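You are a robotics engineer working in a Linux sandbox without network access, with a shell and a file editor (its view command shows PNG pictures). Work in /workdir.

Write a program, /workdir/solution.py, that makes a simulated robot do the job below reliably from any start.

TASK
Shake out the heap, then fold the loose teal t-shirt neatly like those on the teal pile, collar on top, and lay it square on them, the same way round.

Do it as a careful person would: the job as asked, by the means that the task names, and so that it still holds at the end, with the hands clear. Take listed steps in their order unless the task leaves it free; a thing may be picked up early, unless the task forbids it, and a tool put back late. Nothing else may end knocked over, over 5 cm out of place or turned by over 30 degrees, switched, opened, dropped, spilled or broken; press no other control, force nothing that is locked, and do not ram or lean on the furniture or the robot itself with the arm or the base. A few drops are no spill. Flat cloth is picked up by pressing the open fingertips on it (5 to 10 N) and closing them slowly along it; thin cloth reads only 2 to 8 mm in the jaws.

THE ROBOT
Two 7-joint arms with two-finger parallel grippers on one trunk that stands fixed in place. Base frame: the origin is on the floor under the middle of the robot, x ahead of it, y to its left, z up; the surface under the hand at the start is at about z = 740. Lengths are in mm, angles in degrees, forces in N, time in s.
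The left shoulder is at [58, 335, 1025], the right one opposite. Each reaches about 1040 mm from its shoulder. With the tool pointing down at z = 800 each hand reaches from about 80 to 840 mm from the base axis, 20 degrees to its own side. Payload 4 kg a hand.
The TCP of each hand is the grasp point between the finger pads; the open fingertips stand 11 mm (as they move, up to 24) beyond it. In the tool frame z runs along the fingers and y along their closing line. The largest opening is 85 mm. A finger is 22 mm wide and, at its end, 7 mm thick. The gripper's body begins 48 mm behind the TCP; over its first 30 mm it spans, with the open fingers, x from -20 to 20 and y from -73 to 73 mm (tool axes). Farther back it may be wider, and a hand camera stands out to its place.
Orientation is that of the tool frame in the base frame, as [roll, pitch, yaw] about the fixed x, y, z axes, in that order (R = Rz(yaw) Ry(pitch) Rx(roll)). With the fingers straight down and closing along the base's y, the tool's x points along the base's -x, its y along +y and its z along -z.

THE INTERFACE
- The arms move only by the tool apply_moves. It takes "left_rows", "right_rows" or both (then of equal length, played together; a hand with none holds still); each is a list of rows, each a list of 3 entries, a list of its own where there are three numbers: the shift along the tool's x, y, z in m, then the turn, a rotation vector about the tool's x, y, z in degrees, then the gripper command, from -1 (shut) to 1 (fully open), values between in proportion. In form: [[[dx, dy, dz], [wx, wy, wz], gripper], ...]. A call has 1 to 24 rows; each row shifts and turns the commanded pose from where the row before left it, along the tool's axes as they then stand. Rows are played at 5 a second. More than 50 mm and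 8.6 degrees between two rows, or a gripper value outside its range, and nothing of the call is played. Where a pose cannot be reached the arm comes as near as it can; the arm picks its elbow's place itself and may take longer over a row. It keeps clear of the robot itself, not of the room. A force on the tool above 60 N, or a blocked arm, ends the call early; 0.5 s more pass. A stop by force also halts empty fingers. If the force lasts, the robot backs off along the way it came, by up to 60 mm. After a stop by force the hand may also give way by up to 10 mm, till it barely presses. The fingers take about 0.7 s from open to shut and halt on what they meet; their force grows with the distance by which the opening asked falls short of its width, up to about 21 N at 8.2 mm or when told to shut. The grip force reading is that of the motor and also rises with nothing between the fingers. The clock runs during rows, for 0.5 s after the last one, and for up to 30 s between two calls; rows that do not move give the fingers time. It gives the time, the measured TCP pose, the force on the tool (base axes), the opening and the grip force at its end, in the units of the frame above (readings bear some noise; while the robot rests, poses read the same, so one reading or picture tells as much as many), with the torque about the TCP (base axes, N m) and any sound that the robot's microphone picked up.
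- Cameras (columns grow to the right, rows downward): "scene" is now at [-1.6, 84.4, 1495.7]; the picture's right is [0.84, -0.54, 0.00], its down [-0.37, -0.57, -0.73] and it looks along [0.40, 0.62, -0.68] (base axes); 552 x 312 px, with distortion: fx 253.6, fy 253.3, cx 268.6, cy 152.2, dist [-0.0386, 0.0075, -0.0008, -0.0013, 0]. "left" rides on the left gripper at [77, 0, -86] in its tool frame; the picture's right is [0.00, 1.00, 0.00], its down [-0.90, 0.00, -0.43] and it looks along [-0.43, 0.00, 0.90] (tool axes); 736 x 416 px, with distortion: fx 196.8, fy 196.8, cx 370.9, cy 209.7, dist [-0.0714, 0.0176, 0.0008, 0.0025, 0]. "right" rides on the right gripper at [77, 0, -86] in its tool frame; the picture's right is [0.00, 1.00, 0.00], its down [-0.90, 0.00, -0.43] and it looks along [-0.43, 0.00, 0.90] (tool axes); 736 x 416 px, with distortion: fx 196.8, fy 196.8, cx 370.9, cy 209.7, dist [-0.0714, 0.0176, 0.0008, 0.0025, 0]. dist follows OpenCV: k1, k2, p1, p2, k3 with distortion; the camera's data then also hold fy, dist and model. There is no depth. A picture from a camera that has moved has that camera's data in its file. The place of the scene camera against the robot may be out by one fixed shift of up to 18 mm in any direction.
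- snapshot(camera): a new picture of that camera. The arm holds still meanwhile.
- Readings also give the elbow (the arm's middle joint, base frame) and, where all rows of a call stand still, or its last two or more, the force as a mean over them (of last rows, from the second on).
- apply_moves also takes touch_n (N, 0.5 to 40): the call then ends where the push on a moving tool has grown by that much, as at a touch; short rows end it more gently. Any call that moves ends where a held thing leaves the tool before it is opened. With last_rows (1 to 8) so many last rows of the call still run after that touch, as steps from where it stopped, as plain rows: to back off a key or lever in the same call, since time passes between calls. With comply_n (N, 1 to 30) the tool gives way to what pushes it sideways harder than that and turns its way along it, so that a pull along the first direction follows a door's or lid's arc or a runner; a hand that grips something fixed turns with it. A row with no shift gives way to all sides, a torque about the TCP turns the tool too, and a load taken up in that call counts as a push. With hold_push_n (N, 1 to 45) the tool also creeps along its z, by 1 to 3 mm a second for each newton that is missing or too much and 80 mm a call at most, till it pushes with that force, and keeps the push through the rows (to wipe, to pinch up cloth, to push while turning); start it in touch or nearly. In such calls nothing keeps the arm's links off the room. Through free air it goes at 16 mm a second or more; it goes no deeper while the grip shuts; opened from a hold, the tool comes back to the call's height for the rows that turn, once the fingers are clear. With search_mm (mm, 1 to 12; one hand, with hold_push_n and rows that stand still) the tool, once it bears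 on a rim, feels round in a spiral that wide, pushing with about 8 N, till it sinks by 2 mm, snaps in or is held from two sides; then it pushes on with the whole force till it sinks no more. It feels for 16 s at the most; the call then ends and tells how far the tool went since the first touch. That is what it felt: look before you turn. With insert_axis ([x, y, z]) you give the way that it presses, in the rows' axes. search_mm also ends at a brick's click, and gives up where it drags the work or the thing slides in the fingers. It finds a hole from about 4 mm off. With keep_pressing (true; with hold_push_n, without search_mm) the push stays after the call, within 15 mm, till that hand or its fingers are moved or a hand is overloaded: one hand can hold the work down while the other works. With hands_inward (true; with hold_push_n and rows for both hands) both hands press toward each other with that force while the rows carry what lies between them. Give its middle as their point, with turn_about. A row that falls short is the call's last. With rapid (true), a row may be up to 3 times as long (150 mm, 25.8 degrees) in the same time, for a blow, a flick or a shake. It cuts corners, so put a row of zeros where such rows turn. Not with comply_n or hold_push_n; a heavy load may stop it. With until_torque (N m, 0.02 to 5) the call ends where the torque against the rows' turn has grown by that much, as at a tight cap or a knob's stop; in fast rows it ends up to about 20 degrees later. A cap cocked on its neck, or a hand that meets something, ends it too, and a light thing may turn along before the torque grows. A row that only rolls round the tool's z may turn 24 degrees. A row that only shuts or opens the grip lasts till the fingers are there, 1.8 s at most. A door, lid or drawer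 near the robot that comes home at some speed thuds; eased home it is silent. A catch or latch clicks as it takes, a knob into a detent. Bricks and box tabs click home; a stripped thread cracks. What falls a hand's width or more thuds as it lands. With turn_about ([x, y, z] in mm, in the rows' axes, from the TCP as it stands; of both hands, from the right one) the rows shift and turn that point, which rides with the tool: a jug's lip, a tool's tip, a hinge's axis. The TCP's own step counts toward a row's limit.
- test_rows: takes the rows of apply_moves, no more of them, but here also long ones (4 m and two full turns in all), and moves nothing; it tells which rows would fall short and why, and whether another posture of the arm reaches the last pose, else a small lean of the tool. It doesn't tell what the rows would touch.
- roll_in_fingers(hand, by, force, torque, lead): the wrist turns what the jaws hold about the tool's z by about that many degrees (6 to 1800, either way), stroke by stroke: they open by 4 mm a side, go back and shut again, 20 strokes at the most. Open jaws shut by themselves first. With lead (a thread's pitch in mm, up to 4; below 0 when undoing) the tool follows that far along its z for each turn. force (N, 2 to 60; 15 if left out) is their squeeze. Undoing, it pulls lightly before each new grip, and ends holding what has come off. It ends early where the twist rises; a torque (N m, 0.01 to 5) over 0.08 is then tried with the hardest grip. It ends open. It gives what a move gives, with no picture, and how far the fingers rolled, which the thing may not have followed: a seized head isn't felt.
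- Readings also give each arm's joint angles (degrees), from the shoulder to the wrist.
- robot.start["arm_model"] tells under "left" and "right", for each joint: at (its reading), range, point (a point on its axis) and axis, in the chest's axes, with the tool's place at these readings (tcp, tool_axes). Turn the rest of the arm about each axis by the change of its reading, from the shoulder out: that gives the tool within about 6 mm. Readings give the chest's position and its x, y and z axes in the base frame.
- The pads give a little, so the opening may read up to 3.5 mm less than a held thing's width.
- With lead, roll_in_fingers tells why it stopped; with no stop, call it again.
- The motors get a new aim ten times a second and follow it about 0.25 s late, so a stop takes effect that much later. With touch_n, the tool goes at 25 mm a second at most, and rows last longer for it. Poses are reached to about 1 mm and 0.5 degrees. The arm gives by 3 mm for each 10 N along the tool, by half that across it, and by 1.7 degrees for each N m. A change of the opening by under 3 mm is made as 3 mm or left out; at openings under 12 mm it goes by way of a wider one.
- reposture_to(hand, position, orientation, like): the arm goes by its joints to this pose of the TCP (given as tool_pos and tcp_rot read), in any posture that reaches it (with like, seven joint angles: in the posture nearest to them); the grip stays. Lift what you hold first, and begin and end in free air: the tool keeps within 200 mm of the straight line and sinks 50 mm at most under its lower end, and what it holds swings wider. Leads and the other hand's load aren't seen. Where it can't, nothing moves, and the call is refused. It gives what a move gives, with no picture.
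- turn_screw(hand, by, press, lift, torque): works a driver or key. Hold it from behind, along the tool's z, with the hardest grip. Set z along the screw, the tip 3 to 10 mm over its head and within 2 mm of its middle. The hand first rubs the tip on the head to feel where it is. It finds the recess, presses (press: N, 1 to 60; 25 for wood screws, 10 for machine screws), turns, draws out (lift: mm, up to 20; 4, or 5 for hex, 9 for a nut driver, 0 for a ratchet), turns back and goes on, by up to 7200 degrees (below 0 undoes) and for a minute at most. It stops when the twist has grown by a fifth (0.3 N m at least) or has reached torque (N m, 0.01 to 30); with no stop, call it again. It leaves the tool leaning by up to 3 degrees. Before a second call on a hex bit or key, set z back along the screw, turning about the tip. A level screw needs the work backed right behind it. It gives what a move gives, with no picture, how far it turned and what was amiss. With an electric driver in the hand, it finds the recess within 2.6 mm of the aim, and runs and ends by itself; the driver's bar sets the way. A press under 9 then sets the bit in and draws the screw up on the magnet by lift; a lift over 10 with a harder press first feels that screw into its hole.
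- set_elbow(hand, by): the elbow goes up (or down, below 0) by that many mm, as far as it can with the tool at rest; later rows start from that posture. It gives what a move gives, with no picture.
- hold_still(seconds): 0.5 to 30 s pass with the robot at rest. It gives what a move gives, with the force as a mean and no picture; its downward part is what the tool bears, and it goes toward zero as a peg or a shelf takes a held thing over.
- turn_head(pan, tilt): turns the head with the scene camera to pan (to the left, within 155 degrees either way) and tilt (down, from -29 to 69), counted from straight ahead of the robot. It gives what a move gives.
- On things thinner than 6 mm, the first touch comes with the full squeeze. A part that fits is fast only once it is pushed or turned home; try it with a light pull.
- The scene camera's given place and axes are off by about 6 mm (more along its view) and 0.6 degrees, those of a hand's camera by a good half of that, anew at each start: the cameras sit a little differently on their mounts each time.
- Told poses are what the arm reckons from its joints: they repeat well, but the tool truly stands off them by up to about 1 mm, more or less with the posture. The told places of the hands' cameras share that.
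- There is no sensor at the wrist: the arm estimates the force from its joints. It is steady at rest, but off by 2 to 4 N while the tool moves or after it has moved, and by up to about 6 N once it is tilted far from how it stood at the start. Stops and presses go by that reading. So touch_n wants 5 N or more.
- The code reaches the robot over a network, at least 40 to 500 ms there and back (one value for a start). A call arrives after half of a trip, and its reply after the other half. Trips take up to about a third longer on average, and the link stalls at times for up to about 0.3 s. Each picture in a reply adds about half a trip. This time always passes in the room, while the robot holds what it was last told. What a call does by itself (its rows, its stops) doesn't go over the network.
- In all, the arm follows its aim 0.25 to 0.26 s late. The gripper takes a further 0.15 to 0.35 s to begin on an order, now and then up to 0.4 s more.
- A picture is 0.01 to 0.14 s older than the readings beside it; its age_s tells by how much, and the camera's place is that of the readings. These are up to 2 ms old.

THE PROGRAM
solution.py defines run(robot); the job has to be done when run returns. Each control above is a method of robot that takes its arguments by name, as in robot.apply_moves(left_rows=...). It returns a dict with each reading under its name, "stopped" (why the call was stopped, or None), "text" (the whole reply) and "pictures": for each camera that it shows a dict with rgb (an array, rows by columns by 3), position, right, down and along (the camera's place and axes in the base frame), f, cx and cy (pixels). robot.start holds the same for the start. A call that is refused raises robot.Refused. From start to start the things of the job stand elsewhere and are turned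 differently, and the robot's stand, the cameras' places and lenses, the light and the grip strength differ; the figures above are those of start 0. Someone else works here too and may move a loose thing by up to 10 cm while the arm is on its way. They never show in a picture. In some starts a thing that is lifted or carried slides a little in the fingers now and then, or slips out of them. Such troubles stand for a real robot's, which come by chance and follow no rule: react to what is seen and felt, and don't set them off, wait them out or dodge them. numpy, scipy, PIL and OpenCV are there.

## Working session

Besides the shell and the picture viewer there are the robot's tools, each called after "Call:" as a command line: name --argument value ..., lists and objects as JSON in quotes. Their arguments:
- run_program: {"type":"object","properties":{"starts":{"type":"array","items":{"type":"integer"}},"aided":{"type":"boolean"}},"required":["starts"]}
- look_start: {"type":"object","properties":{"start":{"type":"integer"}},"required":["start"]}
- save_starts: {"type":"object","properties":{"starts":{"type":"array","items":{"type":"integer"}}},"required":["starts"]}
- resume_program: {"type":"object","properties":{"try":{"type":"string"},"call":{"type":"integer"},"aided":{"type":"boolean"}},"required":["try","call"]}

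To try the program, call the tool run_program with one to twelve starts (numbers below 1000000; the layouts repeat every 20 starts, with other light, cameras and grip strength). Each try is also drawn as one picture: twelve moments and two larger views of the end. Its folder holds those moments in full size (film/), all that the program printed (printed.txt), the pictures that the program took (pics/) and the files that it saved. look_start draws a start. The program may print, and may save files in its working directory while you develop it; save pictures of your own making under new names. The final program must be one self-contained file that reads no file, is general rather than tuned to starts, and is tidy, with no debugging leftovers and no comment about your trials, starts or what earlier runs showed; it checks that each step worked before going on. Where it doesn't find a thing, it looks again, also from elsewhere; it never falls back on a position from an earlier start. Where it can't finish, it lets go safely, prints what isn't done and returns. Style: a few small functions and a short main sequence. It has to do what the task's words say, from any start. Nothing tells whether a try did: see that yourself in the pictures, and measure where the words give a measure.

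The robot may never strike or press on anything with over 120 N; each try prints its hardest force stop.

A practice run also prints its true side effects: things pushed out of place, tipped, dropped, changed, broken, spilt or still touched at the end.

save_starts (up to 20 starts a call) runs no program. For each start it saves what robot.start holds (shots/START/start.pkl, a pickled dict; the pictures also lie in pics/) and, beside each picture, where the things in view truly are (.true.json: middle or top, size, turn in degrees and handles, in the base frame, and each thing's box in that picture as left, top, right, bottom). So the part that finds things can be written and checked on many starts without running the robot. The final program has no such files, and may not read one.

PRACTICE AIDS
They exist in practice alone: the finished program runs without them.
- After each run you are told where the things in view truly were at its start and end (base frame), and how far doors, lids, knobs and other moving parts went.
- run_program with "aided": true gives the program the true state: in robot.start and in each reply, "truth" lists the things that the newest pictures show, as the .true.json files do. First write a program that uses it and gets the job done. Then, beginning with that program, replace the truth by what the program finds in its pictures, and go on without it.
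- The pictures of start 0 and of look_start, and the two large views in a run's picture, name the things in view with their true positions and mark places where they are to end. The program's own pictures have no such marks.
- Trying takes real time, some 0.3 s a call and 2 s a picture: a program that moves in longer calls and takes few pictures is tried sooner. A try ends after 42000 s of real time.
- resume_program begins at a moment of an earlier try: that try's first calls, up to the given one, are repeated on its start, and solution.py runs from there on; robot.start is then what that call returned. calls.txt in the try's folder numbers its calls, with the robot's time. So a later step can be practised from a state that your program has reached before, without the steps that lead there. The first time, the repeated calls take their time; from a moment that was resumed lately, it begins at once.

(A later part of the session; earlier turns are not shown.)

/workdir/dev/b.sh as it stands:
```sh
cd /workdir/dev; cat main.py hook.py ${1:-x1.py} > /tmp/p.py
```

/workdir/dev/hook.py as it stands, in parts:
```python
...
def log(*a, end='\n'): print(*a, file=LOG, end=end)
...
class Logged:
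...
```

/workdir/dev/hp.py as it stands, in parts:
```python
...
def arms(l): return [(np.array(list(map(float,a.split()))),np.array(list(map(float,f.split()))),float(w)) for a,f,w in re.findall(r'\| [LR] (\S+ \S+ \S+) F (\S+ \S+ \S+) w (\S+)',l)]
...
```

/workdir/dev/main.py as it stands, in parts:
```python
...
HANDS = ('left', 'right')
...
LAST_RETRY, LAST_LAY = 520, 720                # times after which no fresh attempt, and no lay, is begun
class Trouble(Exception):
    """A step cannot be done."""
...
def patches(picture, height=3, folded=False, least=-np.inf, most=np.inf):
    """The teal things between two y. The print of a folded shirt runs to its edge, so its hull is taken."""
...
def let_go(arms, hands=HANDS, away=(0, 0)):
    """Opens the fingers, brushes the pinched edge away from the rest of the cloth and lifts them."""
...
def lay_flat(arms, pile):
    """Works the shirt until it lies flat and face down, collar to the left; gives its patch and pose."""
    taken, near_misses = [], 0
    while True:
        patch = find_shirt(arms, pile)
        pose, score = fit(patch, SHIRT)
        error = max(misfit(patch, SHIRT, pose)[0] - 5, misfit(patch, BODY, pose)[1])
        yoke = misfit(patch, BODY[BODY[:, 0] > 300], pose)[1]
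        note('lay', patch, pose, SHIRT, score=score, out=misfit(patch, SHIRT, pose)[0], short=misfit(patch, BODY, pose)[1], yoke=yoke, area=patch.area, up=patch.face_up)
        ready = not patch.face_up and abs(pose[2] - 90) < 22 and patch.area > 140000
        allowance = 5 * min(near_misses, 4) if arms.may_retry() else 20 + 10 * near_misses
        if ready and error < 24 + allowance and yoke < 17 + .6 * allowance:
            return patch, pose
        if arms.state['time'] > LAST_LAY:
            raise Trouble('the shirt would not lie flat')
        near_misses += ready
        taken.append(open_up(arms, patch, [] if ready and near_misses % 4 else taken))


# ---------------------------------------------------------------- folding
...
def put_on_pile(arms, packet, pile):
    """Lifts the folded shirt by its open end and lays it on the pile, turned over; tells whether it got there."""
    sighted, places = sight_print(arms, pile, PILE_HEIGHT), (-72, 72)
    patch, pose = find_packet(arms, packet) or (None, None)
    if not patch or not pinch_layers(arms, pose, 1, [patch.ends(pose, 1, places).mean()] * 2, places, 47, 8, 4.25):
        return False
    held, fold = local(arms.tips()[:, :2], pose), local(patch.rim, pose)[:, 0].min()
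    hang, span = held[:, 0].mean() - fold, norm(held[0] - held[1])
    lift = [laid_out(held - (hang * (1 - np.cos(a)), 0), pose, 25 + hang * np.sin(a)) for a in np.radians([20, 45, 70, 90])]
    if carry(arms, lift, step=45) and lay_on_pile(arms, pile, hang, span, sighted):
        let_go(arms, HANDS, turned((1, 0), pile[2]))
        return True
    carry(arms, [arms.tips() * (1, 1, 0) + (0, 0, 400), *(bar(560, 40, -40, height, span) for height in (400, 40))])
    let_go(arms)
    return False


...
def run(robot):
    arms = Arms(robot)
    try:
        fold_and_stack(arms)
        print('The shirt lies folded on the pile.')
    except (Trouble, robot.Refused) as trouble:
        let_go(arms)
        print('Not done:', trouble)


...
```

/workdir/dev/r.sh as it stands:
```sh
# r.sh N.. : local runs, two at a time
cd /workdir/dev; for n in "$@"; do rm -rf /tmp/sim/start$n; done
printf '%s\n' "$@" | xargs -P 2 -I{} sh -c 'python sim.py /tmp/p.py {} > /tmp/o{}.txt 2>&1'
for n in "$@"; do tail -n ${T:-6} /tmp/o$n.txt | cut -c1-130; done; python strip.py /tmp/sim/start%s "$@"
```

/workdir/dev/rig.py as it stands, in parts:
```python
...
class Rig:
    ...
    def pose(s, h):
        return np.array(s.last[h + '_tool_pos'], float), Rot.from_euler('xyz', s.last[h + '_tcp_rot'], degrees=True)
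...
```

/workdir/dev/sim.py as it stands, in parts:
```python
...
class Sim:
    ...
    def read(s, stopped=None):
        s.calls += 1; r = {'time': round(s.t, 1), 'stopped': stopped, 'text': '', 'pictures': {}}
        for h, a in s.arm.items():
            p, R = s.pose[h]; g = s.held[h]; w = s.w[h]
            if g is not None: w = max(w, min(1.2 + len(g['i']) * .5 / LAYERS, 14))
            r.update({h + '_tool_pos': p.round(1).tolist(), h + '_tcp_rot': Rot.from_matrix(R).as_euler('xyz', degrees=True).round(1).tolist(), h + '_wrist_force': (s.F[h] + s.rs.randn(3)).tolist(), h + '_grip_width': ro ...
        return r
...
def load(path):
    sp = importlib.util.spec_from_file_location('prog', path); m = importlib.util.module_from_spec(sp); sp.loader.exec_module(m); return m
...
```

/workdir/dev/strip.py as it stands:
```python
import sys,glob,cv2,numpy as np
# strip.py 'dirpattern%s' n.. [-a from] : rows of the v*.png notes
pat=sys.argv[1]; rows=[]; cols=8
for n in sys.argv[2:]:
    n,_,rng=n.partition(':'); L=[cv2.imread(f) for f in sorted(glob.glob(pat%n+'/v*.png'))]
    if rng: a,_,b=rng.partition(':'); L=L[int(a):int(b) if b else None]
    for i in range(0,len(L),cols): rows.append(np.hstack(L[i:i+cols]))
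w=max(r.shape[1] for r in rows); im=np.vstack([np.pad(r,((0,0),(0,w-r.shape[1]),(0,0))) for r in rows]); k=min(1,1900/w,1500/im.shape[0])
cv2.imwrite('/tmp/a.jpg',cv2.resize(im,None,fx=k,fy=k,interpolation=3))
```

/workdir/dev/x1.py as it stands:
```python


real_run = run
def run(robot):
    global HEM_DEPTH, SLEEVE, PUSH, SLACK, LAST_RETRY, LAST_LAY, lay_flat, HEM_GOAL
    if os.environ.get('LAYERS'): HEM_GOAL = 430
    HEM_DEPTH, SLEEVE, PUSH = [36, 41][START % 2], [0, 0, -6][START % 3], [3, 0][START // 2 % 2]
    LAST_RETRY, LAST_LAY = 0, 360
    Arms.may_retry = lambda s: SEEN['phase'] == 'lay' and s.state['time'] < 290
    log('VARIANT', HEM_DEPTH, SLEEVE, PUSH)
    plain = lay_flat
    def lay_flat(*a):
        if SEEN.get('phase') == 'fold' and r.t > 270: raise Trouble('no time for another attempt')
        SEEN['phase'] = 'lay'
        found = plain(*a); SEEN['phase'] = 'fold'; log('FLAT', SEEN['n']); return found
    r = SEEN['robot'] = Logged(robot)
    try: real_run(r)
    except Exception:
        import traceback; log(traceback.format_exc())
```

View /tmp/a.jpg

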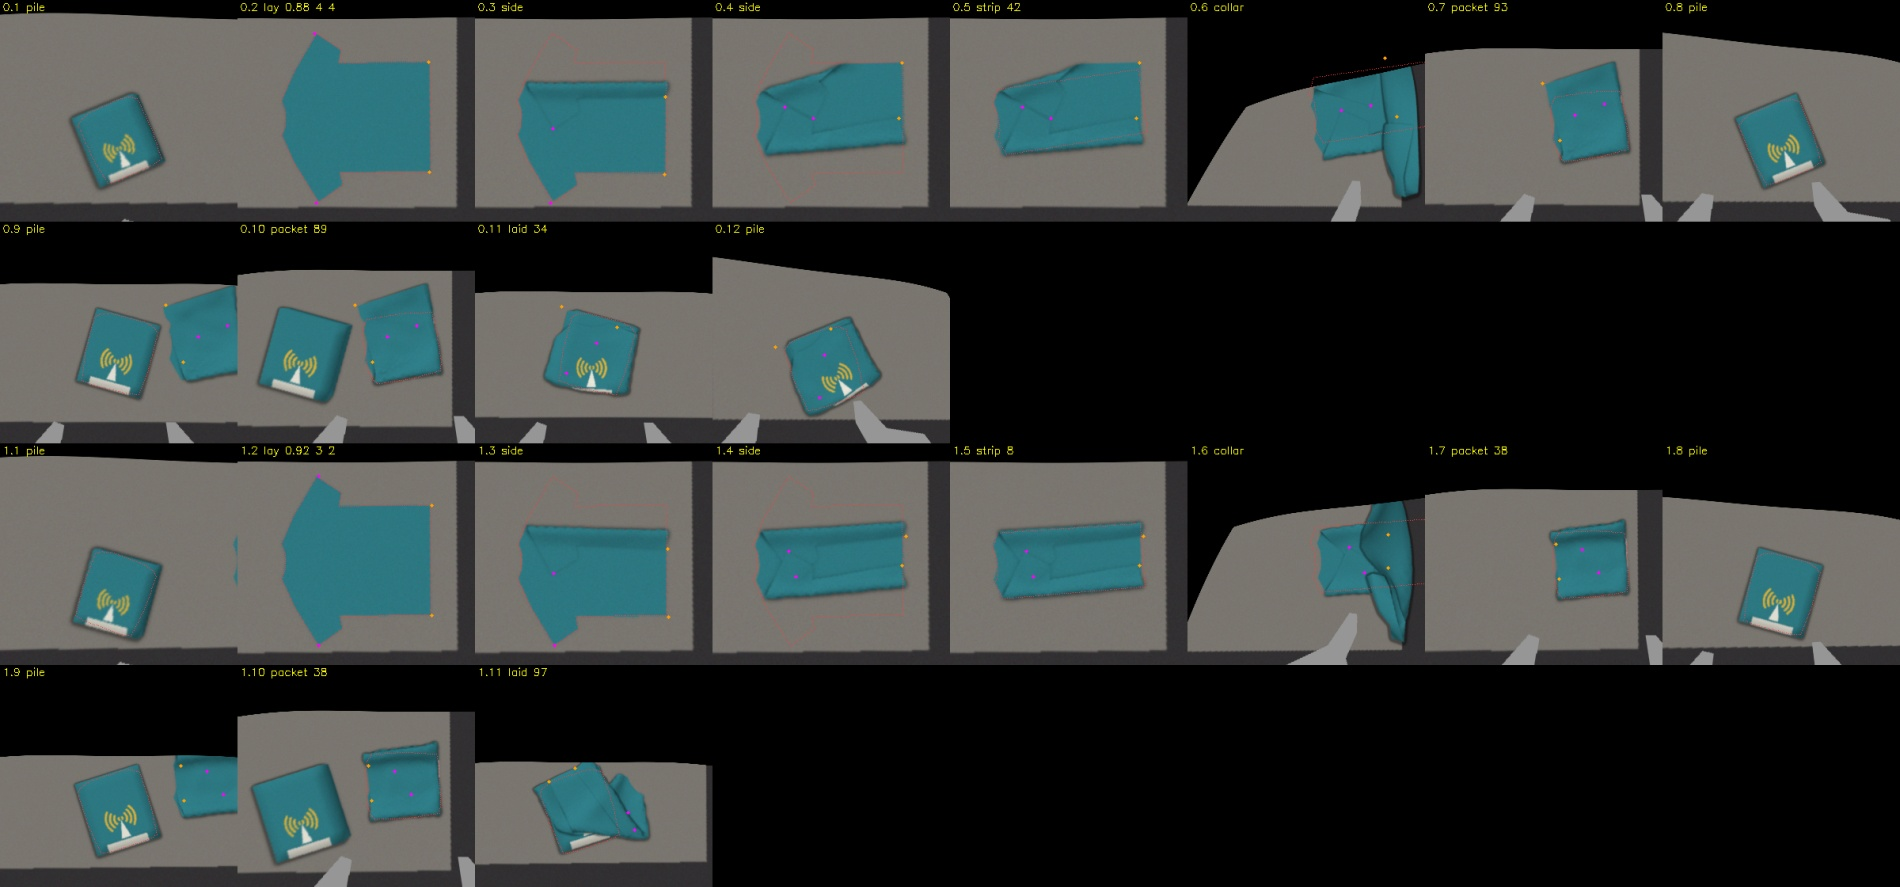

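```bash
cd /workdir/dev; grep -A40 '## pile 468' /tmp/sim/start1/log.txt | cut -c1-170; grep -E '^c3[2-5] ' /tmp/sim/start0/log.txt | cut -c1-170
```

```text
## pile 468 356 18  z=33.00 error=17.60
c45 snap truth ['607 155 744', '495 145 744', '517 22 744', '588 73 748'] neck 559 149 741 open 0 top None 
c46  5 real 0 dt 2.3 t 83 | L 521 38 1080 F -1 0 0 w 85.0 q 33 33 3 54 -1 93 -31 | R 520 -292 981 F 2 0 -2 w 85.0 q 17 24 18 89 -8 68 3 
c47 snap truth ['607 155 744', '495 145 744', '517 22 744', '588 73 748'] neck 559 149 741 open 0 top None 
## packet 544 51 93  z=12.00 out=37.58 length=239.97 width=241.26
c48  9 real 0 dt 2.8 t 86 | L 613 155 795 F 2 -1 1 w 69.0 q 12 55 0 68 -11 64 -10 | R 466 147 796 F 0 0 -1 w 69.0 q 64 57 17 64 0 59 -55 
c49  3 real 0 dt 1.3 t 87 | L 613 155 765 F 0 1 0 w 69.0 q 12 57 0 69 -12 60 -9 | R 466 148 766 F 2 0 -1 w 69.0 q 64 60 17 65 0 56 -55 
c50  7 real 1 dt 2.1 t 89 | L 616 122 766 F 0 0 7 w 5.7 q 15 58 0 66 -12 62 -12 | R 464 114 767 F -1 -1 6 w 5.7 q 63 56 17 73 1 51 -54 
c51  1 real 1 dt 0.9 t 90 | L 616 122 791 F 0 1 1 w 5.7 q 15 56 0 65 -12 64 -12 | R 464 114 792 F 1 -1 0 w 5.7 q 63 54 17 73 1 54 -54 
c52  8 real 1 dt 2.3 t 92 | L 622 -58 973 F 0 0 0 w 5.7 q 25 47 -3 53 -18 69 -24 | R 474 -78 975 F 0 1 0 w 5.7 q 36 19 9 98 -9 51 -22 
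c53  18 real 2 dt 4.3 t 96 | L 295 388 1017 F -1 0 -1 w 5.7 q 2 15 29 103 -9 92 -76 | R 324 241 1019 F 0 1 0 w 5.7 q 59 42 -14 51 10 81 33 
c54  13 real 1 dt 3.3 t 100 | L 513 448 827 F 1 -1 1 w 5.7 q 0 38 25 100 -24 48 -69 | R 545 300 825 F 0 1 0 w 5.7 q 48 62 -11 52 14 40 44 
c55 snap truth ['513 444 825', '533 320 810', '406 184 749', '458 203 741'] neck 528 151 741 open 0 top None 
## release off  [] off=-8.58 sighted=3.76
## release  ['513 447', '552 308', '95 31'] h=62.95
c56  8 real 1 dt 2.6 t 102 | L 562 534 949 F 2 2 1 w 48.0 q -9 38 28 73 -20 74 -69 | R 594 247 946 F -1 1 0 w 48.0 q 42 52 -13 52 14 48 49 
c57  10 real 0 dt 2.7 t 105 | L 434 356 1080 F -1 1 0 w 85.0 q -1 15 5 83 -1 91 5 | R 520 -130 980 F -1 0 -2 w 85.0 q 29 29 9 80 -4 71 -20 
c58 snap truth ['557 453 785', '598 371 777', '404 183 748', '458 204 741'] neck 529 148 741 open 0 top None 
## laid 468 356 18  z=55.00 out=96.89 top=88.10 middle=-120.06
c59  9 real 0 dt 2.8 t 108 | L 516 209 805 F -1 -1 -1 w 85.0 q 8 40 -10 100 10 42 48 
c60  2 real 0 dt 2.6 t 110 | L 516 209 756 F 2 1 1 w 85.0 q 9 45 -9 101 11 35 48 
c61  24 real 0 dt 5.5 t 116 | L 425 715 756 F 2 0 0 w 85.0 q -61 53 -25 88 28 46 129 
c62  1 real 0 dt 0.9 t 117 | L 416 681 756 F -1 0 0 w 85.0 q -60 50 -25 94 29 42 126 
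c63  3 real 0 dt 1.3 t 118 | L 416 681 896 F 1 -2 0 w 85.0 q -64 38 -31 88 22 61 131 
c64  10 real 0 dt 2.7 t 121 | L 428 825 1080 F -1 1 0 w 85.0 q -56 36 -7 50 4 83 51 | R 520 -130 980 F -2 1 1 w 85.0 q 29 29 9 80 -4 71 -20 
c65 snap truth ['579 870 785', '570 779 777', '307 721 748', '364 710 741'] neck 529 148 741 open 0 top None 
c66  5 real 0 dt 2.0 t 123 | L 469 520 1250 F 1 2 0 w 85.0 q -31 18 -11 48 4 108 22 | R 520 -130 980 F -1 -1 -1 w 85.0 q 29 29 9 80 -4 71 -20 
c67 snap truth ['579 870 785', '570 779 777', '307 721 748', '364 710 741'] neck 529 148 741 open 0 top None 
c68  3 real 0 dt 1.6 t 124 | L 419 679 1200 F -2 -1 2 w 85.0 q -48 22 -7 51 3 99 42 | R 520 -130 980 F 0 1 -2 w 85.0 q 29 29 9 80 -4 71 -20 
c69 snap truth ['579 870 785', '570 779 777', '307 721 748', '364 710 741'] neck 529 148 741 open 0 top None 
c70  5 real 0 dt 2.0 t 126 | L 518 300 1250 F -1 1 0 w 85.0 q -5 18 -16 48 6 105 -7 | R 520 -130 980 F -1 -1 2 w 85.0 q 29 29 9 80 -4 71 -20 
c71 snap truth ['579 870 785', '570 779 777', '307 721 748', '364 710 741'] neck 529 148 741 open 0 top None 
## release  ['520 300', '520 -130', '0 0'] h=499.75
c72  8 real 0 dt 2.9 t 129 | L 510 369 1383 F 0 -1 0 w 48.0 q -14 10 -14 37 4 104 3 | R 520 -200 1116 F 1 -1 0 w 48.0 q 22 23 10 65 -4 92 -12 
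c32  3 real 0 dt 1.3 t 59 | L 707 -23 768 F 0 0 1 w 72.0 q 32 73 -18 35 38 71 -50 | R 482 -29 768 F 1 1 1 w 72.0 q 32 41 -1 113 -33 8 9 
c33  7 real 1 dt 2.1 t 61 | L 705 10 767 F 0 1 3 w 1.7 q 30 72 -17 37 38 72 -48 | R 474 5 767 F 2 -1 3 w 3.7 q 39 42 3 110 -34 9 5 
c34  1 real 0 dt 0.9 t 62 | L 704 10 792 F -1 -1 1 w 1.7 q 30 70 -18 38 38 73 -48 | R 474 5 792 F 0 1 1 w 3.7 q 41 39 6 110 -33 14 4 
c35  10 real 1 dt 2.7 t 64 | L 739 -243 782 F -1 0 -2 w 1.7 q 31 73 -21 51 38 13 -63 | R 520 -262 789 F 1 1 0 w 3.7 q 16 39 14 106 -20 34 21 
```

```bash
cd /workdir/dev; python - <<'E'
s=open('main.py').read()
def sub(a,b):
    global s
    assert s.count(a)==1,a
    s=s.replace(a,b)
sub('''    taken, near_misses = [], 0
    while True:
''','''    taken, near_misses = [], 0
    while arms.state['time'] < LAST_LAY:
''')
sub('''        if arms.state['time'] > LAST_LAY:
            raise Trouble('the shirt would not lie flat')
''','')
sub('''near_misses % 4 else taken))
''','''near_misses % 4 else taken))
    raise Trouble('the shirt would not lie flat')
''')
sub("abs(pose[2] - 90) < 22 and","68 < pose[2] < 102 and")
sub('''        let_go(arms)
        print('Not done:', trouble)''','''        print('Not done:', trouble)
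        let_go(arms, [hand for hand in HANDS if arms.aim[hand][4] < 10])''')
open('main.py','w').write(s)
E
sed -i 's/LAST_RETRY, LAST_LAY = 0, 360/LAST_RETRY, LAST_LAY = 0, 345/; s/< 290/< 275/' x1.py
cat > x4.py <<'E'


real_run = run
def run(robot):
    global sight_print, lay_on_pile, HEM_GOAL, LAST_RETRY
    HEM_GOAL = 440; LAST_RETRY = 0
    plain = sight_print; sight_print = lambda a, p, h: plain(a, p, h) + (h > 50) * (25 if START % 2 else -25)
    if START > 3:
        p2 = lay_on_pile; lay_on_pile = lambda *a: p2(*a) and False
    r = SEEN['robot'] = Logged(robot); real_run(r)
E
sh b.sh x4.py; LAYERS=1 FLAT=1 T=6 sh r.sh 2 3 4 5; grep -h -E '## (rel.* off|laid|pile)|NOTE|Error' /tmp/sim/start[2345]/log.txt | cut -c1-130
```

```text
  !! singularleft t 2 call 1 [ -30.   -0.    1.   96.    0.   84. -138.]
  !! shelf t 12 call 7 right [ 713. -195. 1186.]
  !! singularright t 46 call 24 [ 37.  36.   5. 116. -32.  11.   2.]
Not done: the shirt does not lie neatly on the pile
== start 2 sim 127 awake 41 real 22
  !! singularright t 47 call 24 [ 38.  36.   6. 114. -31.  12.   1.]
Not done: the shirt does not lie neatly on the pile
== start 3 sim 138 awake 47 real 25
  !! shelf t 21 call 12 right [ 719. -190. 1156.]
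  !! singularright t 61 call 32 [ 34.  36.   3. 115. -35.  12.  11.]
  !! shelf t 78 call 42 left [ 749. -222.  773.]
  !! singularleft t 78 call 42 [ 36.  72. -10.  52.  33.  10. -72.]
Not done: the shirt does not lie neatly on the pile
== start 4 sim 167 awake 65 real 32
  !! singularright t 45 call 24 [ 48.  31.  13. 115. -24.  12. -13.]
Not done: the shirt does not lie neatly on the pile
== start 5 sim 126 awake 51 real 26
## pile 471 789 -1  z=33.00 error=33.97
## pile 471 798 -5  z=33.00 error=17.58
## pile 461 349 5  z=33.00 error=20.79
## release off  [] off=5.93 sighted=8.16
## laid 461 349 5  z=55.00 out=115.26 top=78.53 middle=-159.67
## pile 463 863 15  z=33.00 error=40.00
## pile 463 854 18  z=33.00 error=19.19
## pile 512 352 -7  z=33.00 error=16.39
## release off  [] off=117.28 sighted=-12.49
## release off  [] off=28.36
## laid 512 352 -7  z=55.00 out=123.82 top=84.12 middle=-145.35
## pile 477 864 -14  z=33.00 error=38.00
## pile 478 860 -12  z=33.00 error=17.99
## pile 463 348 10  z=33.00 error=16.39
## release off  [] off=-55.57 sighted=-1.99
## release off  [] off=-45.03
## pile 479 865 -12  z=55.00 error=16.80
## pile 474 718 22  z=33.00 error=19.58
## pile 470 725 21  z=33.00 error=16.39
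## pile 509 354 -9  z=33.00 error=18.80
## release off  [] off=67.94 sighted=-0.02
## release off  [] off=21.58
## pile 476 736 20  z=55.00 error=13.59
```

```bash
cd /workdir/dev; sh b.sh; cp /tmp/p.py ../solution.py; cp main.py main_r014.py; cp x1.py x1_r014.py; python -m pyflakes ../solution.py 2>/dev/null | head; LAYERS=1 T=3 sh r.sh 6 7; grep -h -E 'Error|Trace' /tmp/sim/start[67]/log.txt
```

```text
  !! singularright t 194 call 94 [ 47.  36.  10. 115. -24.  10. -18.]
Not done: the shirt does not lie neatly on the pile
== start 6 sim 280 awake 137 real 73
Not done: the pile is not to be seen
== start 7 sim 12 awake 1 real 4
```

```bash
cd /workdir/dev; cut -c1-160 /tmp/sim/start7/log.txt | head -20; grep -n -i 'pile' sim.py | cut -c1-220 | head -20; ls /tmp/sim/start7
```

```text
VARIANT 41 0 0
c1 turn_head 0 real 0 dt 1.5 t 2 
c2  16 real 0 dt 3.9 t 5 | L 469 520 1250 F 2 -1 1 w 85.0 q -25 18 0 48 0 108 25 | R 519 -130 980 F 0 1 -2 w 85.0 q 48 33 42 81 -22 75 -5 
c3 set_elbow 0 real 0 dt 1.5 t 7 | R 519 -130 980 F 0 -1 -1 w 85.0 q 43 31 32 81 -16 73 -10 
c4 set_elbow 0 real 0 dt 1.5 t 8 | R 519 -130 980 F 0 0 0 w 85.0 q 38 30 24 81 -12 72 -13 
c5 snap truth ['502 344 741', '528 349 746', '465 596 741', '582 513 741'] neck 630 464 741 open 0 top None 
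c6  3 real 0 dt 1.6 t 10 | L 419 679 1200 F 1 2 -1 w 85.0 q -42 22 4 51 -2 99 45 | R 520 -130 980 F 1 -1 -1 w 85.0 q 38 30 24 81 -12 72 -13 
c7 snap truth ['502 344 741', '528 349 746', '465 596 741', '582 513 741'] neck 630 464 741 open 0 top None 
c8  5 real 0 dt 2.0 t 12 | L 518 300 1250 F 1 1 1 w 85.0 q 0 17 -6 48 2 105 -5 | R 520 -130 980 F 1 1 0 w 85.0 q 38 30 24 81 -12 72 -13 
c9 snap truth ['502 344 741', '528 349 746', '465 596 741', '582 513 741'] neck 630 464 741 open 0 top None 
## release  ['520 300', '520 -130', '0 0'] h=499.95
21:def view(c, p, pile=None, noise=None):
37:    if pile is not None:
38:        (x0, y0), yaw = pile; a = np.array([np.cos(np.radians(yaw)), np.sin(np.radians(yaw))]); l = np.array([a[1], -a[0]])
56:        top = max([t for t in th if t['name'].startswith('folded')] or [dict(centre=[470, 800, 771], yaw=-90 + 5 * (n % 7 - 3))], key=lambda t: t['centre'][2]); s.pile = np.array(top['centre'][:2], float), top['yaw'] 
57:        s.drag = {}; s.c = c = Cloth(**kw); c.pile(*s.pile); s.t = 0; s.calls = 0; s.awake = 0; s.film = []; s.warned = {}; s.quiet = 0; s.filmdt = float(os.environ.get('FILM', 0)); s.lastfilm = 0
111:        p, R = s.pose['left']; w = s.w['left']; xy, yaw = s.pile; M = Rot.from_euler('z', yaw, degrees=True).as_matrix()[:2, :2]
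115:        if abs(d).max() > 15: return s.warn('pile hit', p.round())
118:        s.pile = A @ (xy - m) + m + t, yaw + np.degrees(da); c.pile(*s.pile)
121:        im = view(s.c, p, s.pile); cv2.putText(im, '%.0f' % s.t, (3, 14), 0, .5, (255, 255, 0))
186:        p['rgb'] = view(s.c, t, s.pile, s.rs)
log.txt
```

```bash
cd /workdir/dev; sed -n 52,66p sim.py | cut -c1-260; python - <<'E'
import glob,json
for f in sorted(glob.glob('../shots/7/pics/*.true.json'))[:1]:
    for t in json.load(open(f)): print({k:v for k,v in t.items() if k in('name','centre','yaw','size')}) if isinstance(t,dict) else print(t)
E
python - <<'E'
import sys; sys.path.insert(0,'/workdir/dev')
import glob,re
import numpy as np
# gap between heap and pile in the real runs, from the first truth line
for d in sorted(glob.glob('/workdir/runs/01[23]_start*')):
    L=open(d+'/log.txt').read(); n=len(re.findall(r' snap',L[:L.index('## pile')])); print(d[-2:],n,re.search(r'## pile (\S+ \S+).*error=(\S+)',L).groups(),end='; ')
E
```

```text
    Refused = Refused
    def __init__(s, n, heap=True, **kw):
        s.rs = np.random.RandomState(n); s.start = pickle.load(open(f'/workdir/shots/{n % 20}/start.pkl', 'rb')); s.n = n
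        th = json.load(open(f'/workdir/shots/{n % 20}/pics/000_scene.true.json'))['things'] + json.load(open(f'/workdir/shots/{n % 20}/pics/000_left.true.json'))['things']
        top = max([t for t in th if t['name'].startswith('folded')] or [dict(centre=[470, 800, 771], yaw=-90 + 5 * (n % 7 - 3))], key=lambda t: t['centre'][2]); s.pile = np.array(top['centre'][:2], float), top['yaw'] + 90
        s.drag = {}; s.c = c = Cloth(**kw); c.pile(*s.pile); s.t = 0; s.calls = 0; s.awake = 0; s.film = []; s.warned = {}; s.quiet = 0; s.filmdt = float(os.environ.get('FILM', 0)); s.lastfilm = 0
        s.arm = {h: Arm(h, s.start[h + '_joint angles']) for h in HANDS}; s.w = {h: 85. for h in HANDS}; s.held = {h: None for h in HANDS}; s.F = {h: np.zeros(3) for h in HANDS}
        s.pose = {h: s.arm[h].fk(s.arm[h].q)[:2] for h in HANDS}; s.head = s.start['head pan, tilt']; s.pics = s.start['pictures']
        s.err = {k: (s.rs.randn(3) * m, Rot.from_rotvec(s.rs.randn(3) * a, degrees=True)) for k, m, a in (('left', 2, .2), ('right', 2, .2), ('scene', 8, .35))}
        if os.environ.get('FLAT'): k = int(os.environ['FLAT']); c.flat((555, 215 - 240 * k - 60 * (k < 0)), 90 * k + s.rs.randn() * 2, -1)
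        elif heap: s.heap([t for t in th if t['name'] == 'teal t-shirt'][0]['centre'])
        s.start['pictures'] = {k: s.picture(k) for k in s.pics}
    def heap(s, at):
        c = s.c; f = f'/tmp/heap{LAYERS}_{s.n}.npy'
        if os.path.exists(f): c.x[:] = np.load(f); return
time_s
thingsTraceback (most recent call last):
  File "<stdin>", line 6, in <module>
AttributeError: 'NoneType' object has no attribute 'groups'
```

```bash
cd /workdir/dev; python - <<'E'
import glob,re,tv,numpy as np
m=tv.m
for d in sorted(glob.glob('/workdir/runs/01[023]_start*')):
    F=sorted(f for f in glob.glob(d+'/pics/*left.png') if '/000_' not in f); p=tv.load(F[0]); P=m.patches(p,33)
    if len(P)==2: g=np.linalg.norm(P[0].rim[:,None]-P[1].rim,axis=2).min(); print(d.split('start')[1],'%d'%g,end='; ')
    else: print(d.split('start')[1],'n',len(P),end='; ')
E
python - <<'E'
import sys; sys.path.insert(0,'/workdir/dev')
import cv2,glob
print(glob.glob('/tmp/sim/7*'))
E
```

```text
0 197; 1 126; 10 208; 11 107; 2 153; 3 225; 4 200; 5 73; 6 128; 7 106; 8 140; 9 217; 12 161; 13 125; 14 66; 15 85; 16 113; 17 100; 18 225; 19 92; 20 200; 21 127; 22 155; 23 230; 24 200; 25 72; 26 130; 27 103; 28 140; 29 220; 30 206; 31 102; 32 162; 33 123; 34 66; 35 85; ['/tmp/sim/7.jpg']
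```

Call:
run_program --starts '[36,37,38,39,40,41,42,43,44,45,46,47]' --aided true

```text
start 36: the program ran to its end; ended at 319 s after 133 calls; force stops 0; side effects: none; picture: runs/014_start36/film.png
truly, at the start (base frame, mm): teal t-shirt middle [526.0, 439.0, 772.0], its own corners (two of the hem, then the upper outer ends) [[465.0, 420.0, 742.0], [537.0, 442.0, 741.0], [639.0, 397.0, 741.0], [510.0, 357.0, 741.0]], the middle of its top edge [616.0, 362.0, 744.0], 18% lying open; folded teal t-shirt middle [514.0, 747.0, 771.0], turned -87.0 degrees; folded teal t-shirt middle [523.0, 752.0, 750.0], turned -90.0 degrees
truly, at the end (base frame, mm): teal t-shirt middle [490.0, 765.0, 794.0], its own corners (two of the hem, then the upper outer ends) [[598.0, 810.0, 798.0], [622.0, 701.0, 797.0], [487.0, 790.0, 786.0], [480.0, 734.0, 794.0]], the middle of its top edge [596.0, 759.0, 788.0], 29% lying open; folded teal t-shirt middle [510.0, 757.0, 771.0], turned -86.0 degrees; folded teal t-shirt middle [521.0, 757.0, 750.0], turned -88.0 degrees
Not done: the shirt does not lie neatly on the pile

start 37: the program ran to its end; ended at 387 s after 160 calls; force stops 0; side effects: none; picture: runs/014_start37/film.png
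truly, at the start (base frame, mm): teal t-shirt middle [563.0, 429.0, 772.0], its own corners (two of the hem, then the upper outer ends) [[626.0, 438.0, 742.0], [552.0, 428.0, 741.0], [458.0, 487.0, 741.0], [591.0, 508.0, 741.0]], the middle of its top edge [485.0, 518.0, 744.0], 18% lying open; folded teal t-shirt middle [452.0, 721.0, 771.0], turned -93.0 degrees; folded teal t-shirt middle [461.0, 722.0, 750.0], turned -95.0 degrees
truly, at the end (base frame, mm): teal t-shirt middle [445.0, 729.0, 797.0], its own corners (two of the hem, then the upper outer ends) [[529.0, 777.0, 806.0], [539.0, 728.0, 799.0], [459.0, 749.0, 792.0], [467.0, 734.0, 795.0]], the middle of its top edge [549.0, 720.0, 807.0], 26% lying open; folded teal t-shirt middle [449.0, 731.0, 771.0], turned -89.0 degrees; folded teal t-shirt middle [458.0, 727.0, 750.0], turned -91.0 degrees
The shirt lies folded on the pile.

start 38: the program ran to its end; ended at 383 s after 162 calls; force stops 0; side effects: none; picture: runs/014_start38/film.png
truly, at the start (base frame, mm): teal t-shirt middle [526.0, 439.0, 772.0], its own corners (two of the hem, then the upper outer ends) [[464.0, 422.0, 742.0], [537.0, 442.0, 741.0], [638.0, 394.0, 741.0], [508.0, 358.0, 741.0]], the middle of its top edge [614.0, 360.0, 744.0], 18% lying open
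truly, at the end (base frame, mm): teal t-shirt middle [495.0, 878.0, 794.0], its own corners (two of the hem, then the upper outer ends) [[579.0, 961.0, 794.0], [619.0, 895.0, 798.0], [527.0, 900.0, 788.0], [503.0, 865.0, 801.0]], the middle of its top edge [595.0, 917.0, 787.0], 29% lying open; folded teal t-shirt middle [509.0, 877.0, 771.0], turned -62.0 degrees; folded teal t-shirt middle [522.0, 880.0, 750.0], turned -63.0 degrees
The shirt lies folded on the pile.

start 39: the program ran to its end; ended at 371 s after 163 calls; force stops 0; side effects: none; picture: runs/014_start39/film.png
truly, at the start (base frame, mm): teal t-shirt middle [542.0, 441.0, 770.0], its own corners (two of the hem, then the upper outer ends) [[532.0, 521.0, 742.0], [512.0, 440.0, 745.0], [459.0, 420.0, 741.0], [603.0, 526.0, 741.0]], the middle of its top edge [557.0, 341.0, 749.0], 17% lying open; folded teal t-shirt middle [444.0, 737.0, 771.0], turned -93.0 degrees; folded teal t-shirt middle [453.0, 738.0, 750.0], turned -95.0 degrees
truly, at the end (base frame, mm): teal t-shirt middle [412.0, 754.0, 796.0], its own corners (two of the hem, then the upper outer ends) [[542.0, 780.0, 792.0], [540.0, 724.0, 796.0], [432.0, 726.0, 792.0], [403.0, 730.0, 786.0]], the middle of its top edge [501.0, 809.0, 804.0], 28% lying open
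Not done: the shirt does not lie neatly on the pile

start 40: the program ran to its end; ended at 389 s after 169 calls; force stops 0; side effects: none; picture: runs/014_start40/film.png
truly, at the start (base frame, mm): teal t-shirt middle [551.0, 436.0, 770.0], its own corners (two of the hem, then the upper outer ends) [[631.0, 429.0, 742.0], [557.0, 466.0, 745.0], [549.0, 522.0, 741.0], [621.0, 358.0, 741.0]], the middle of its top edge [451.0, 444.0, 749.0], 17% lying open; folded teal t-shirt middle [480.0, 846.0, 771.0], turned -68.0 degrees; folded teal t-shirt middle [488.0, 856.0, 750.0], turned -71.0 degrees
truly, at the end (base frame, mm): teal t-shirt middle [587.0, 483.0, 752.0], its own corners (two of the hem, then the upper outer ends) [[574.0, 556.0, 741.0], [560.0, 712.0, 749.0], [592.0, 356.0, 745.0], [547.0, 377.0, 757.0]], the middle of its top edge [565.0, 287.0, 742.0], 45% lying open
Not done: the shirt does not lie neatly on the pile

start 41: the program ran to its end; ended at 311 s after 131 calls; force stops 0; side effects: none; picture: runs/014_start41/film.png
truly, at the start (base frame, mm): teal t-shirt middle [540.0, 439.0, 770.0], its own corners (two of the hem, then the upper outer ends) [[500.0, 509.0, 742.0], [512.0, 427.0, 745.0], [471.0, 388.0, 741.0], [564.0, 541.0, 741.0]], the middle of its top edge [592.0, 353.0, 749.0], 17% lying open
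truly, at the end (base frame, mm): teal t-shirt middle [419.0, 848.0, 795.0], its own corners (two of the hem, then the upper outer ends) [[539.0, 820.0, 797.0], [547.0, 767.0, 805.0], [407.0, 810.0, 787.0], [433.0, 848.0, 794.0]], the middle of its top edge [496.0, 893.0, 808.0], 29% lying open
Not done: the shirt does not lie neatly on the pile

start 42: the program ran to its end; ended at 340 s after 137 calls; force stops 0; side effects: none; picture: runs/014_start42/film.png
truly, at the start (base frame, mm): teal t-shirt middle [542.0, 441.0, 770.0], its own corners (two of the hem, then the upper outer ends) [[533.0, 521.0, 742.0], [512.0, 440.0, 745.0], [459.0, 421.0, 741.0], [604.0, 525.0, 741.0]], the middle of its top edge [556.0, 341.0, 749.0], 17% lying open; folded teal t-shirt middle [517.0, 807.0, 771.0], turned -73.0 degrees
truly, at the end (base frame, mm): teal t-shirt middle [513.0, 818.0, 794.0], its own corners (two of the hem, then the upper outer ends) [[608.0, 865.0, 787.0], [622.0, 794.0, 798.0], [508.0, 824.0, 786.0], [472.0, 845.0, 787.0]], the middle of its top edge [622.0, 823.0, 799.0], 29% lying open; folded teal t-shirt middle [505.0, 809.0, 771.0], turned -71.0 degrees; folded teal t-shirt middle [519.0, 813.0, 750.0], turned -73.0 degrees
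Not done: the shirt does not lie neatly on the pile

start 43: the program ran to its end; ended at 380 s after 153 calls; force stops 0; side effects: none; picture: runs/014_start43/film.png
truly, at the start (base frame, mm): teal t-shirt middle [545.0, 429.0, 770.0], its own corners (two of the hem, then the upper outer ends) [[524.0, 351.0, 742.0], [574.0, 418.0, 745.0], [630.0, 416.0, 741.0], [456.0, 374.0, 741.0]], the middle of its top edge [571.0, 526.0, 749.0], 18% lying open; folded teal t-shirt middle [464.0, 852.0, 771.0], turned -73.0 degrees; folded teal t-shirt middle [474.0, 865.0, 750.0], turned -76.0 degrees
truly, at the end (base frame, mm): teal t-shirt middle [436.0, 863.0, 794.0], its own corners (two of the hem, then the upper outer ends) [[489.0, 942.0, 796.0], [573.0, 840.0, 800.0], [443.0, 886.0, 786.0], [467.0, 866.0, 796.0]], the middle of its top edge [548.0, 876.0, 794.0], 28% lying open; folded teal t-shirt middle [459.0, 858.0, 771.0], turned -69.0 degrees; folded teal t-shirt middle [469.0, 861.0, 750.0], turned -71.0 degrees
The shirt lies folded on the pile.

start 44: the program ran to its end; ended at 352 s after 149 calls; force stops 0; side effects: none; picture: runs/014_start44/film.png
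truly, at the start (base frame, mm): teal t-shirt middle [546.0, 429.0, 770.0], its own corners (two of the hem, then the upper outer ends) [[540.0, 349.0, 742.0], [576.0, 424.0, 745.0], [632.0, 432.0, 741.0], [469.0, 358.0, 741.0]], the middle of its top edge [553.0, 529.0, 749.0], 17% lying open; folded teal t-shirt middle [474.0, 861.0, 771.0], turned -101.0 degrees; folded teal t-shirt middle [484.0, 858.0, 750.0], turned -103.0 degrees
truly, at the end (base frame, mm): teal t-shirt middle [563.0, 258.0, 752.0], its own corners (two of the hem, then the upper outer ends) [[576.0, 13.0, 753.0], [583.0, 65.0, 753.0], [514.0, 375.0, 782.0], [504.0, 368.0, 755.0]], the middle of its top edge [526.0, 459.0, 742.0], 36% lying open
Not done: no time for another attempt

start 45: the program ran to its end; ended at 371 s after 156 calls; force stops 0; side effects: none; picture: runs/014_start45/film.png
truly, at the start (base frame, mm): teal t-shirt middle [544.0, 454.0, 772.0], its own corners (two of the hem, then the upper outer ends) [[512.0, 510.0, 742.0], [550.0, 444.0, 741.0], [529.0, 335.0, 741.0], [461.0, 451.0, 741.0]], the middle of its top edge [490.0, 349.0, 744.0], 18% lying open; folded teal t-shirt middle [468.0, 722.0, 771.0], turned -69.0 degrees; folded teal t-shirt middle [476.0, 734.0, 750.0], turned -72.0 degrees
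truly, at the end (base frame, mm): teal t-shirt middle [443.0, 726.0, 795.0], its own corners (two of the hem, then the upper outer ends) [[545.0, 747.0, 787.0], [592.0, 700.0, 794.0], [449.0, 727.0, 787.0], [442.0, 694.0, 800.0]], the middle of its top edge [544.0, 755.0, 792.0], 28% lying open; folded teal t-shirt middle [468.0, 733.0, 771.0], turned -68.0 degrees; folded teal t-shirt middle [478.0, 735.0, 750.0], turned -70.0 degrees
Not done: the shirt does not lie neatly on the pile

start 46: the program ran to its end; ended at 361 s after 139 calls; force stops 0; side effects: none; picture: runs/014_start46/film.png
truly, at the start (base frame, mm): teal t-shirt middle [545.0, 442.0, 770.0], its own corners (two of the hem, then the upper outer ends) [[575.0, 516.0, 742.0], [518.0, 455.0, 745.0], [462.0, 463.0, 741.0], [640.0, 486.0, 741.0]], the middle of its top edge [510.0, 347.0, 749.0], 17% lying open; folded teal t-shirt middle [479.0, 759.0, 771.0], turned -69.0 degrees
truly, at the end (base frame, mm): teal t-shirt middle [419.0, 228.0, 752.0], its own corners (two of the hem, then the upper outer ends) [[449.0, -1.0, 745.0], [491.0, 27.0, 742.0], [361.0, 358.0, 741.0], [564.0, 314.0, 751.0]], the middle of its top edge [413.0, 393.0, 755.0], 47% lying open; folded teal t-shirt middle [479.0, 759.0, 771.0], turned -69.0 degrees; folded teal t-shirt middle [488.0, 770.0, 750.0], turned -71.0 degrees
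Not done: the shirt would not lie flat

start 47: the program ran to its end; ended at 308 s after 134 calls; force stops 0; side effects: none; picture: runs/014_start47/film.png
truly, at the start (base frame, mm): teal t-shirt middle [563.0, 430.0, 772.0], its own corners (two of the hem, then the upper outer ends) [[626.0, 442.0, 742.0], [552.0, 428.0, 741.0], [455.0, 482.0, 741.0], [587.0, 510.0, 741.0]], the middle of its top edge [481.0, 515.0, 744.0], 18% lying open; folded teal t-shirt middle [507.0, 743.0, 771.0], turned -61.0 degrees; folded teal t-shirt middle [513.0, 752.0, 750.0], turned -64.0 degrees
truly, at the end (base frame, mm): teal t-shirt middle [488.0, 758.0, 795.0], its own corners (two of the hem, then the upper outer ends) [[578.0, 843.0, 802.0], [609.0, 777.0, 803.0], [460.0, 781.0, 795.0], [490.0, 732.0, 797.0]], the middle of its top edge [579.0, 791.0, 808.0], 26% lying open; folded teal t-shirt middle [500.0, 749.0, 771.0], turned -59.0 degrees; folded teal t-shirt middle [508.0, 750.0, 750.0], turned -61.0 degrees
The shirt lies folded on the pile.
```

```bash
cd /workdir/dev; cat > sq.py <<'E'
import re,sys
run=sys.argv[1]
for s in sys.argv[2:]:
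    o=''; t=0
    for l in open(f'../runs/{run}_start{s}/log.txt'):
        q=re.search(r' t (\d+)',l)
        if q: t=int(q[1])
        d=dict(re.findall(r'(\w+)=(\S+)',l))
        if l.startswith('## lay'):
            a=int(l.split()[4]); rd=float(d['up'])==0 and abs(a-90)<22 and float(d['area'])>140000
            o+=' [%d/%d/%d]'%(float(d['out']),float(d['short']),float(d['yoke'])) if rd else ' .'
        if l.startswith('## hold'): o+=l.split()[2][:2]+(l.split()[3] if l.split()[2]=='side' else '')
        if l.startswith('FLAT'): o+=' FLAT@%d\n    '%t
        if l.startswith(('## strip','## packet','## laid','## release off','## release thin')): o+=' '+l.split()[1+l.startswith('## rel')][:4]+':'+','.join('%.*f'%(k=='w',float(v)) for k,v in d.items() if k not in('z',))
        if 'Trace' in l: o+=' TRACE'
    print(s,o)
E
python sq.py 014 36 37 38 39 40 41 42 43 44 45 46 47; K=1 python fin.py 014 strip,packet,laid 36 37 38 39 40 41
```

```text
36  .he .ti .co .si-1 .si1 [21/73/73]si1 [20/29/6]si1 [8/27/6] FLAT@188
     stri:6,210,195,12 pack:16,235,216 pack:14,235,216 off:6,5 laid:18,-25,12
37  .he .ti .en .co .si-1 .si1 [12/60/4]si1 [10/81/2]si1 [7/47/2]si1 [12/36/2] FLAT@247
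     stri:4,194,165,13 pack:8,246,202 pack:8,246,202 thin:2.6 off:5,14 laid:-1,-11,0
38  .he .ti .en .co .si-1 .si-1 .si1 [10/36/2]si1 [8/42/2]si1 [5/10/7] FLAT@246
     stri:10,210,200,4 pack:23,248,223 pack:19,247,219 off:11,-13 off:3 laid:9,-23,7
39  .he .ti .en .co .co .ti .en .co [14/55/4]si1 [9/15/6] FLAT@235
     stri:10,221,189,5 pack:24,249,225 pack:22,248,224 off:33,12 off:20
40  .he .ti .en .co [8/70/2]si1 [22/66/-2]si1 [36/59/16]si1 .si-1 .he .si1 [26/50/6]si1 [10/28/2] FLAT@284
     stri:6,211,164,8 pack:17,208,215
41  .he .ti .ti .co .co [16/47/2]si1 [18/8/5] FLAT@166
     stri:11,213,183,4 pack:16,245,218 pack:12,245,216 off:14,11 off:8
42  .he .ti .en .co .co .to .si1 [22/7/7] FLAT@201
     stri:21,233,209,6 pack:54,257,257 pack:50,253,254 off:8,9 laid:33,8,9
43  .he .ti .ti .en .co [8/52/2]si1 [15/52/2]si1 [19/46/2]si1 [12/35/12] FLAT@225
     stri:12,205,189,12 pack:20,247,221 pack:20,247,221 thin:3.9 off:5,6 laid:14,-21,16
44  .he .ti .en .co .to .si1 [41/65/65]si1 [38/71/71]si1 [12/39/20]si1 [8/33/33]si-1 .he .si1 [4/13/13] FLAT@308
     stri:14,147,97,28
45  .he .ti .en .co .si-1 .si1 [9/58/7]si1 [42/83/7]si1 [20/35/-2]si1 [18/31/2] FLAT@236
     stri:6,202,175,13 pack:8,222,209 pack:10,229,214 off:18,1 off:7 laid:20,-33,13
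46  .he .ti .en .co .to .si1 [10/42/42]si1 [9/34/34]si1 [7/34/28]si-1 .he .he .ti .en
47  .he .ti .en .co .si-1 .si1 [18/21/18]si1 [11/26/6] FLAT@185
     stri:7,198,185,7 pack:12,238,207 pack:11,238,208 off:11,-3 laid:16,-12,10
```

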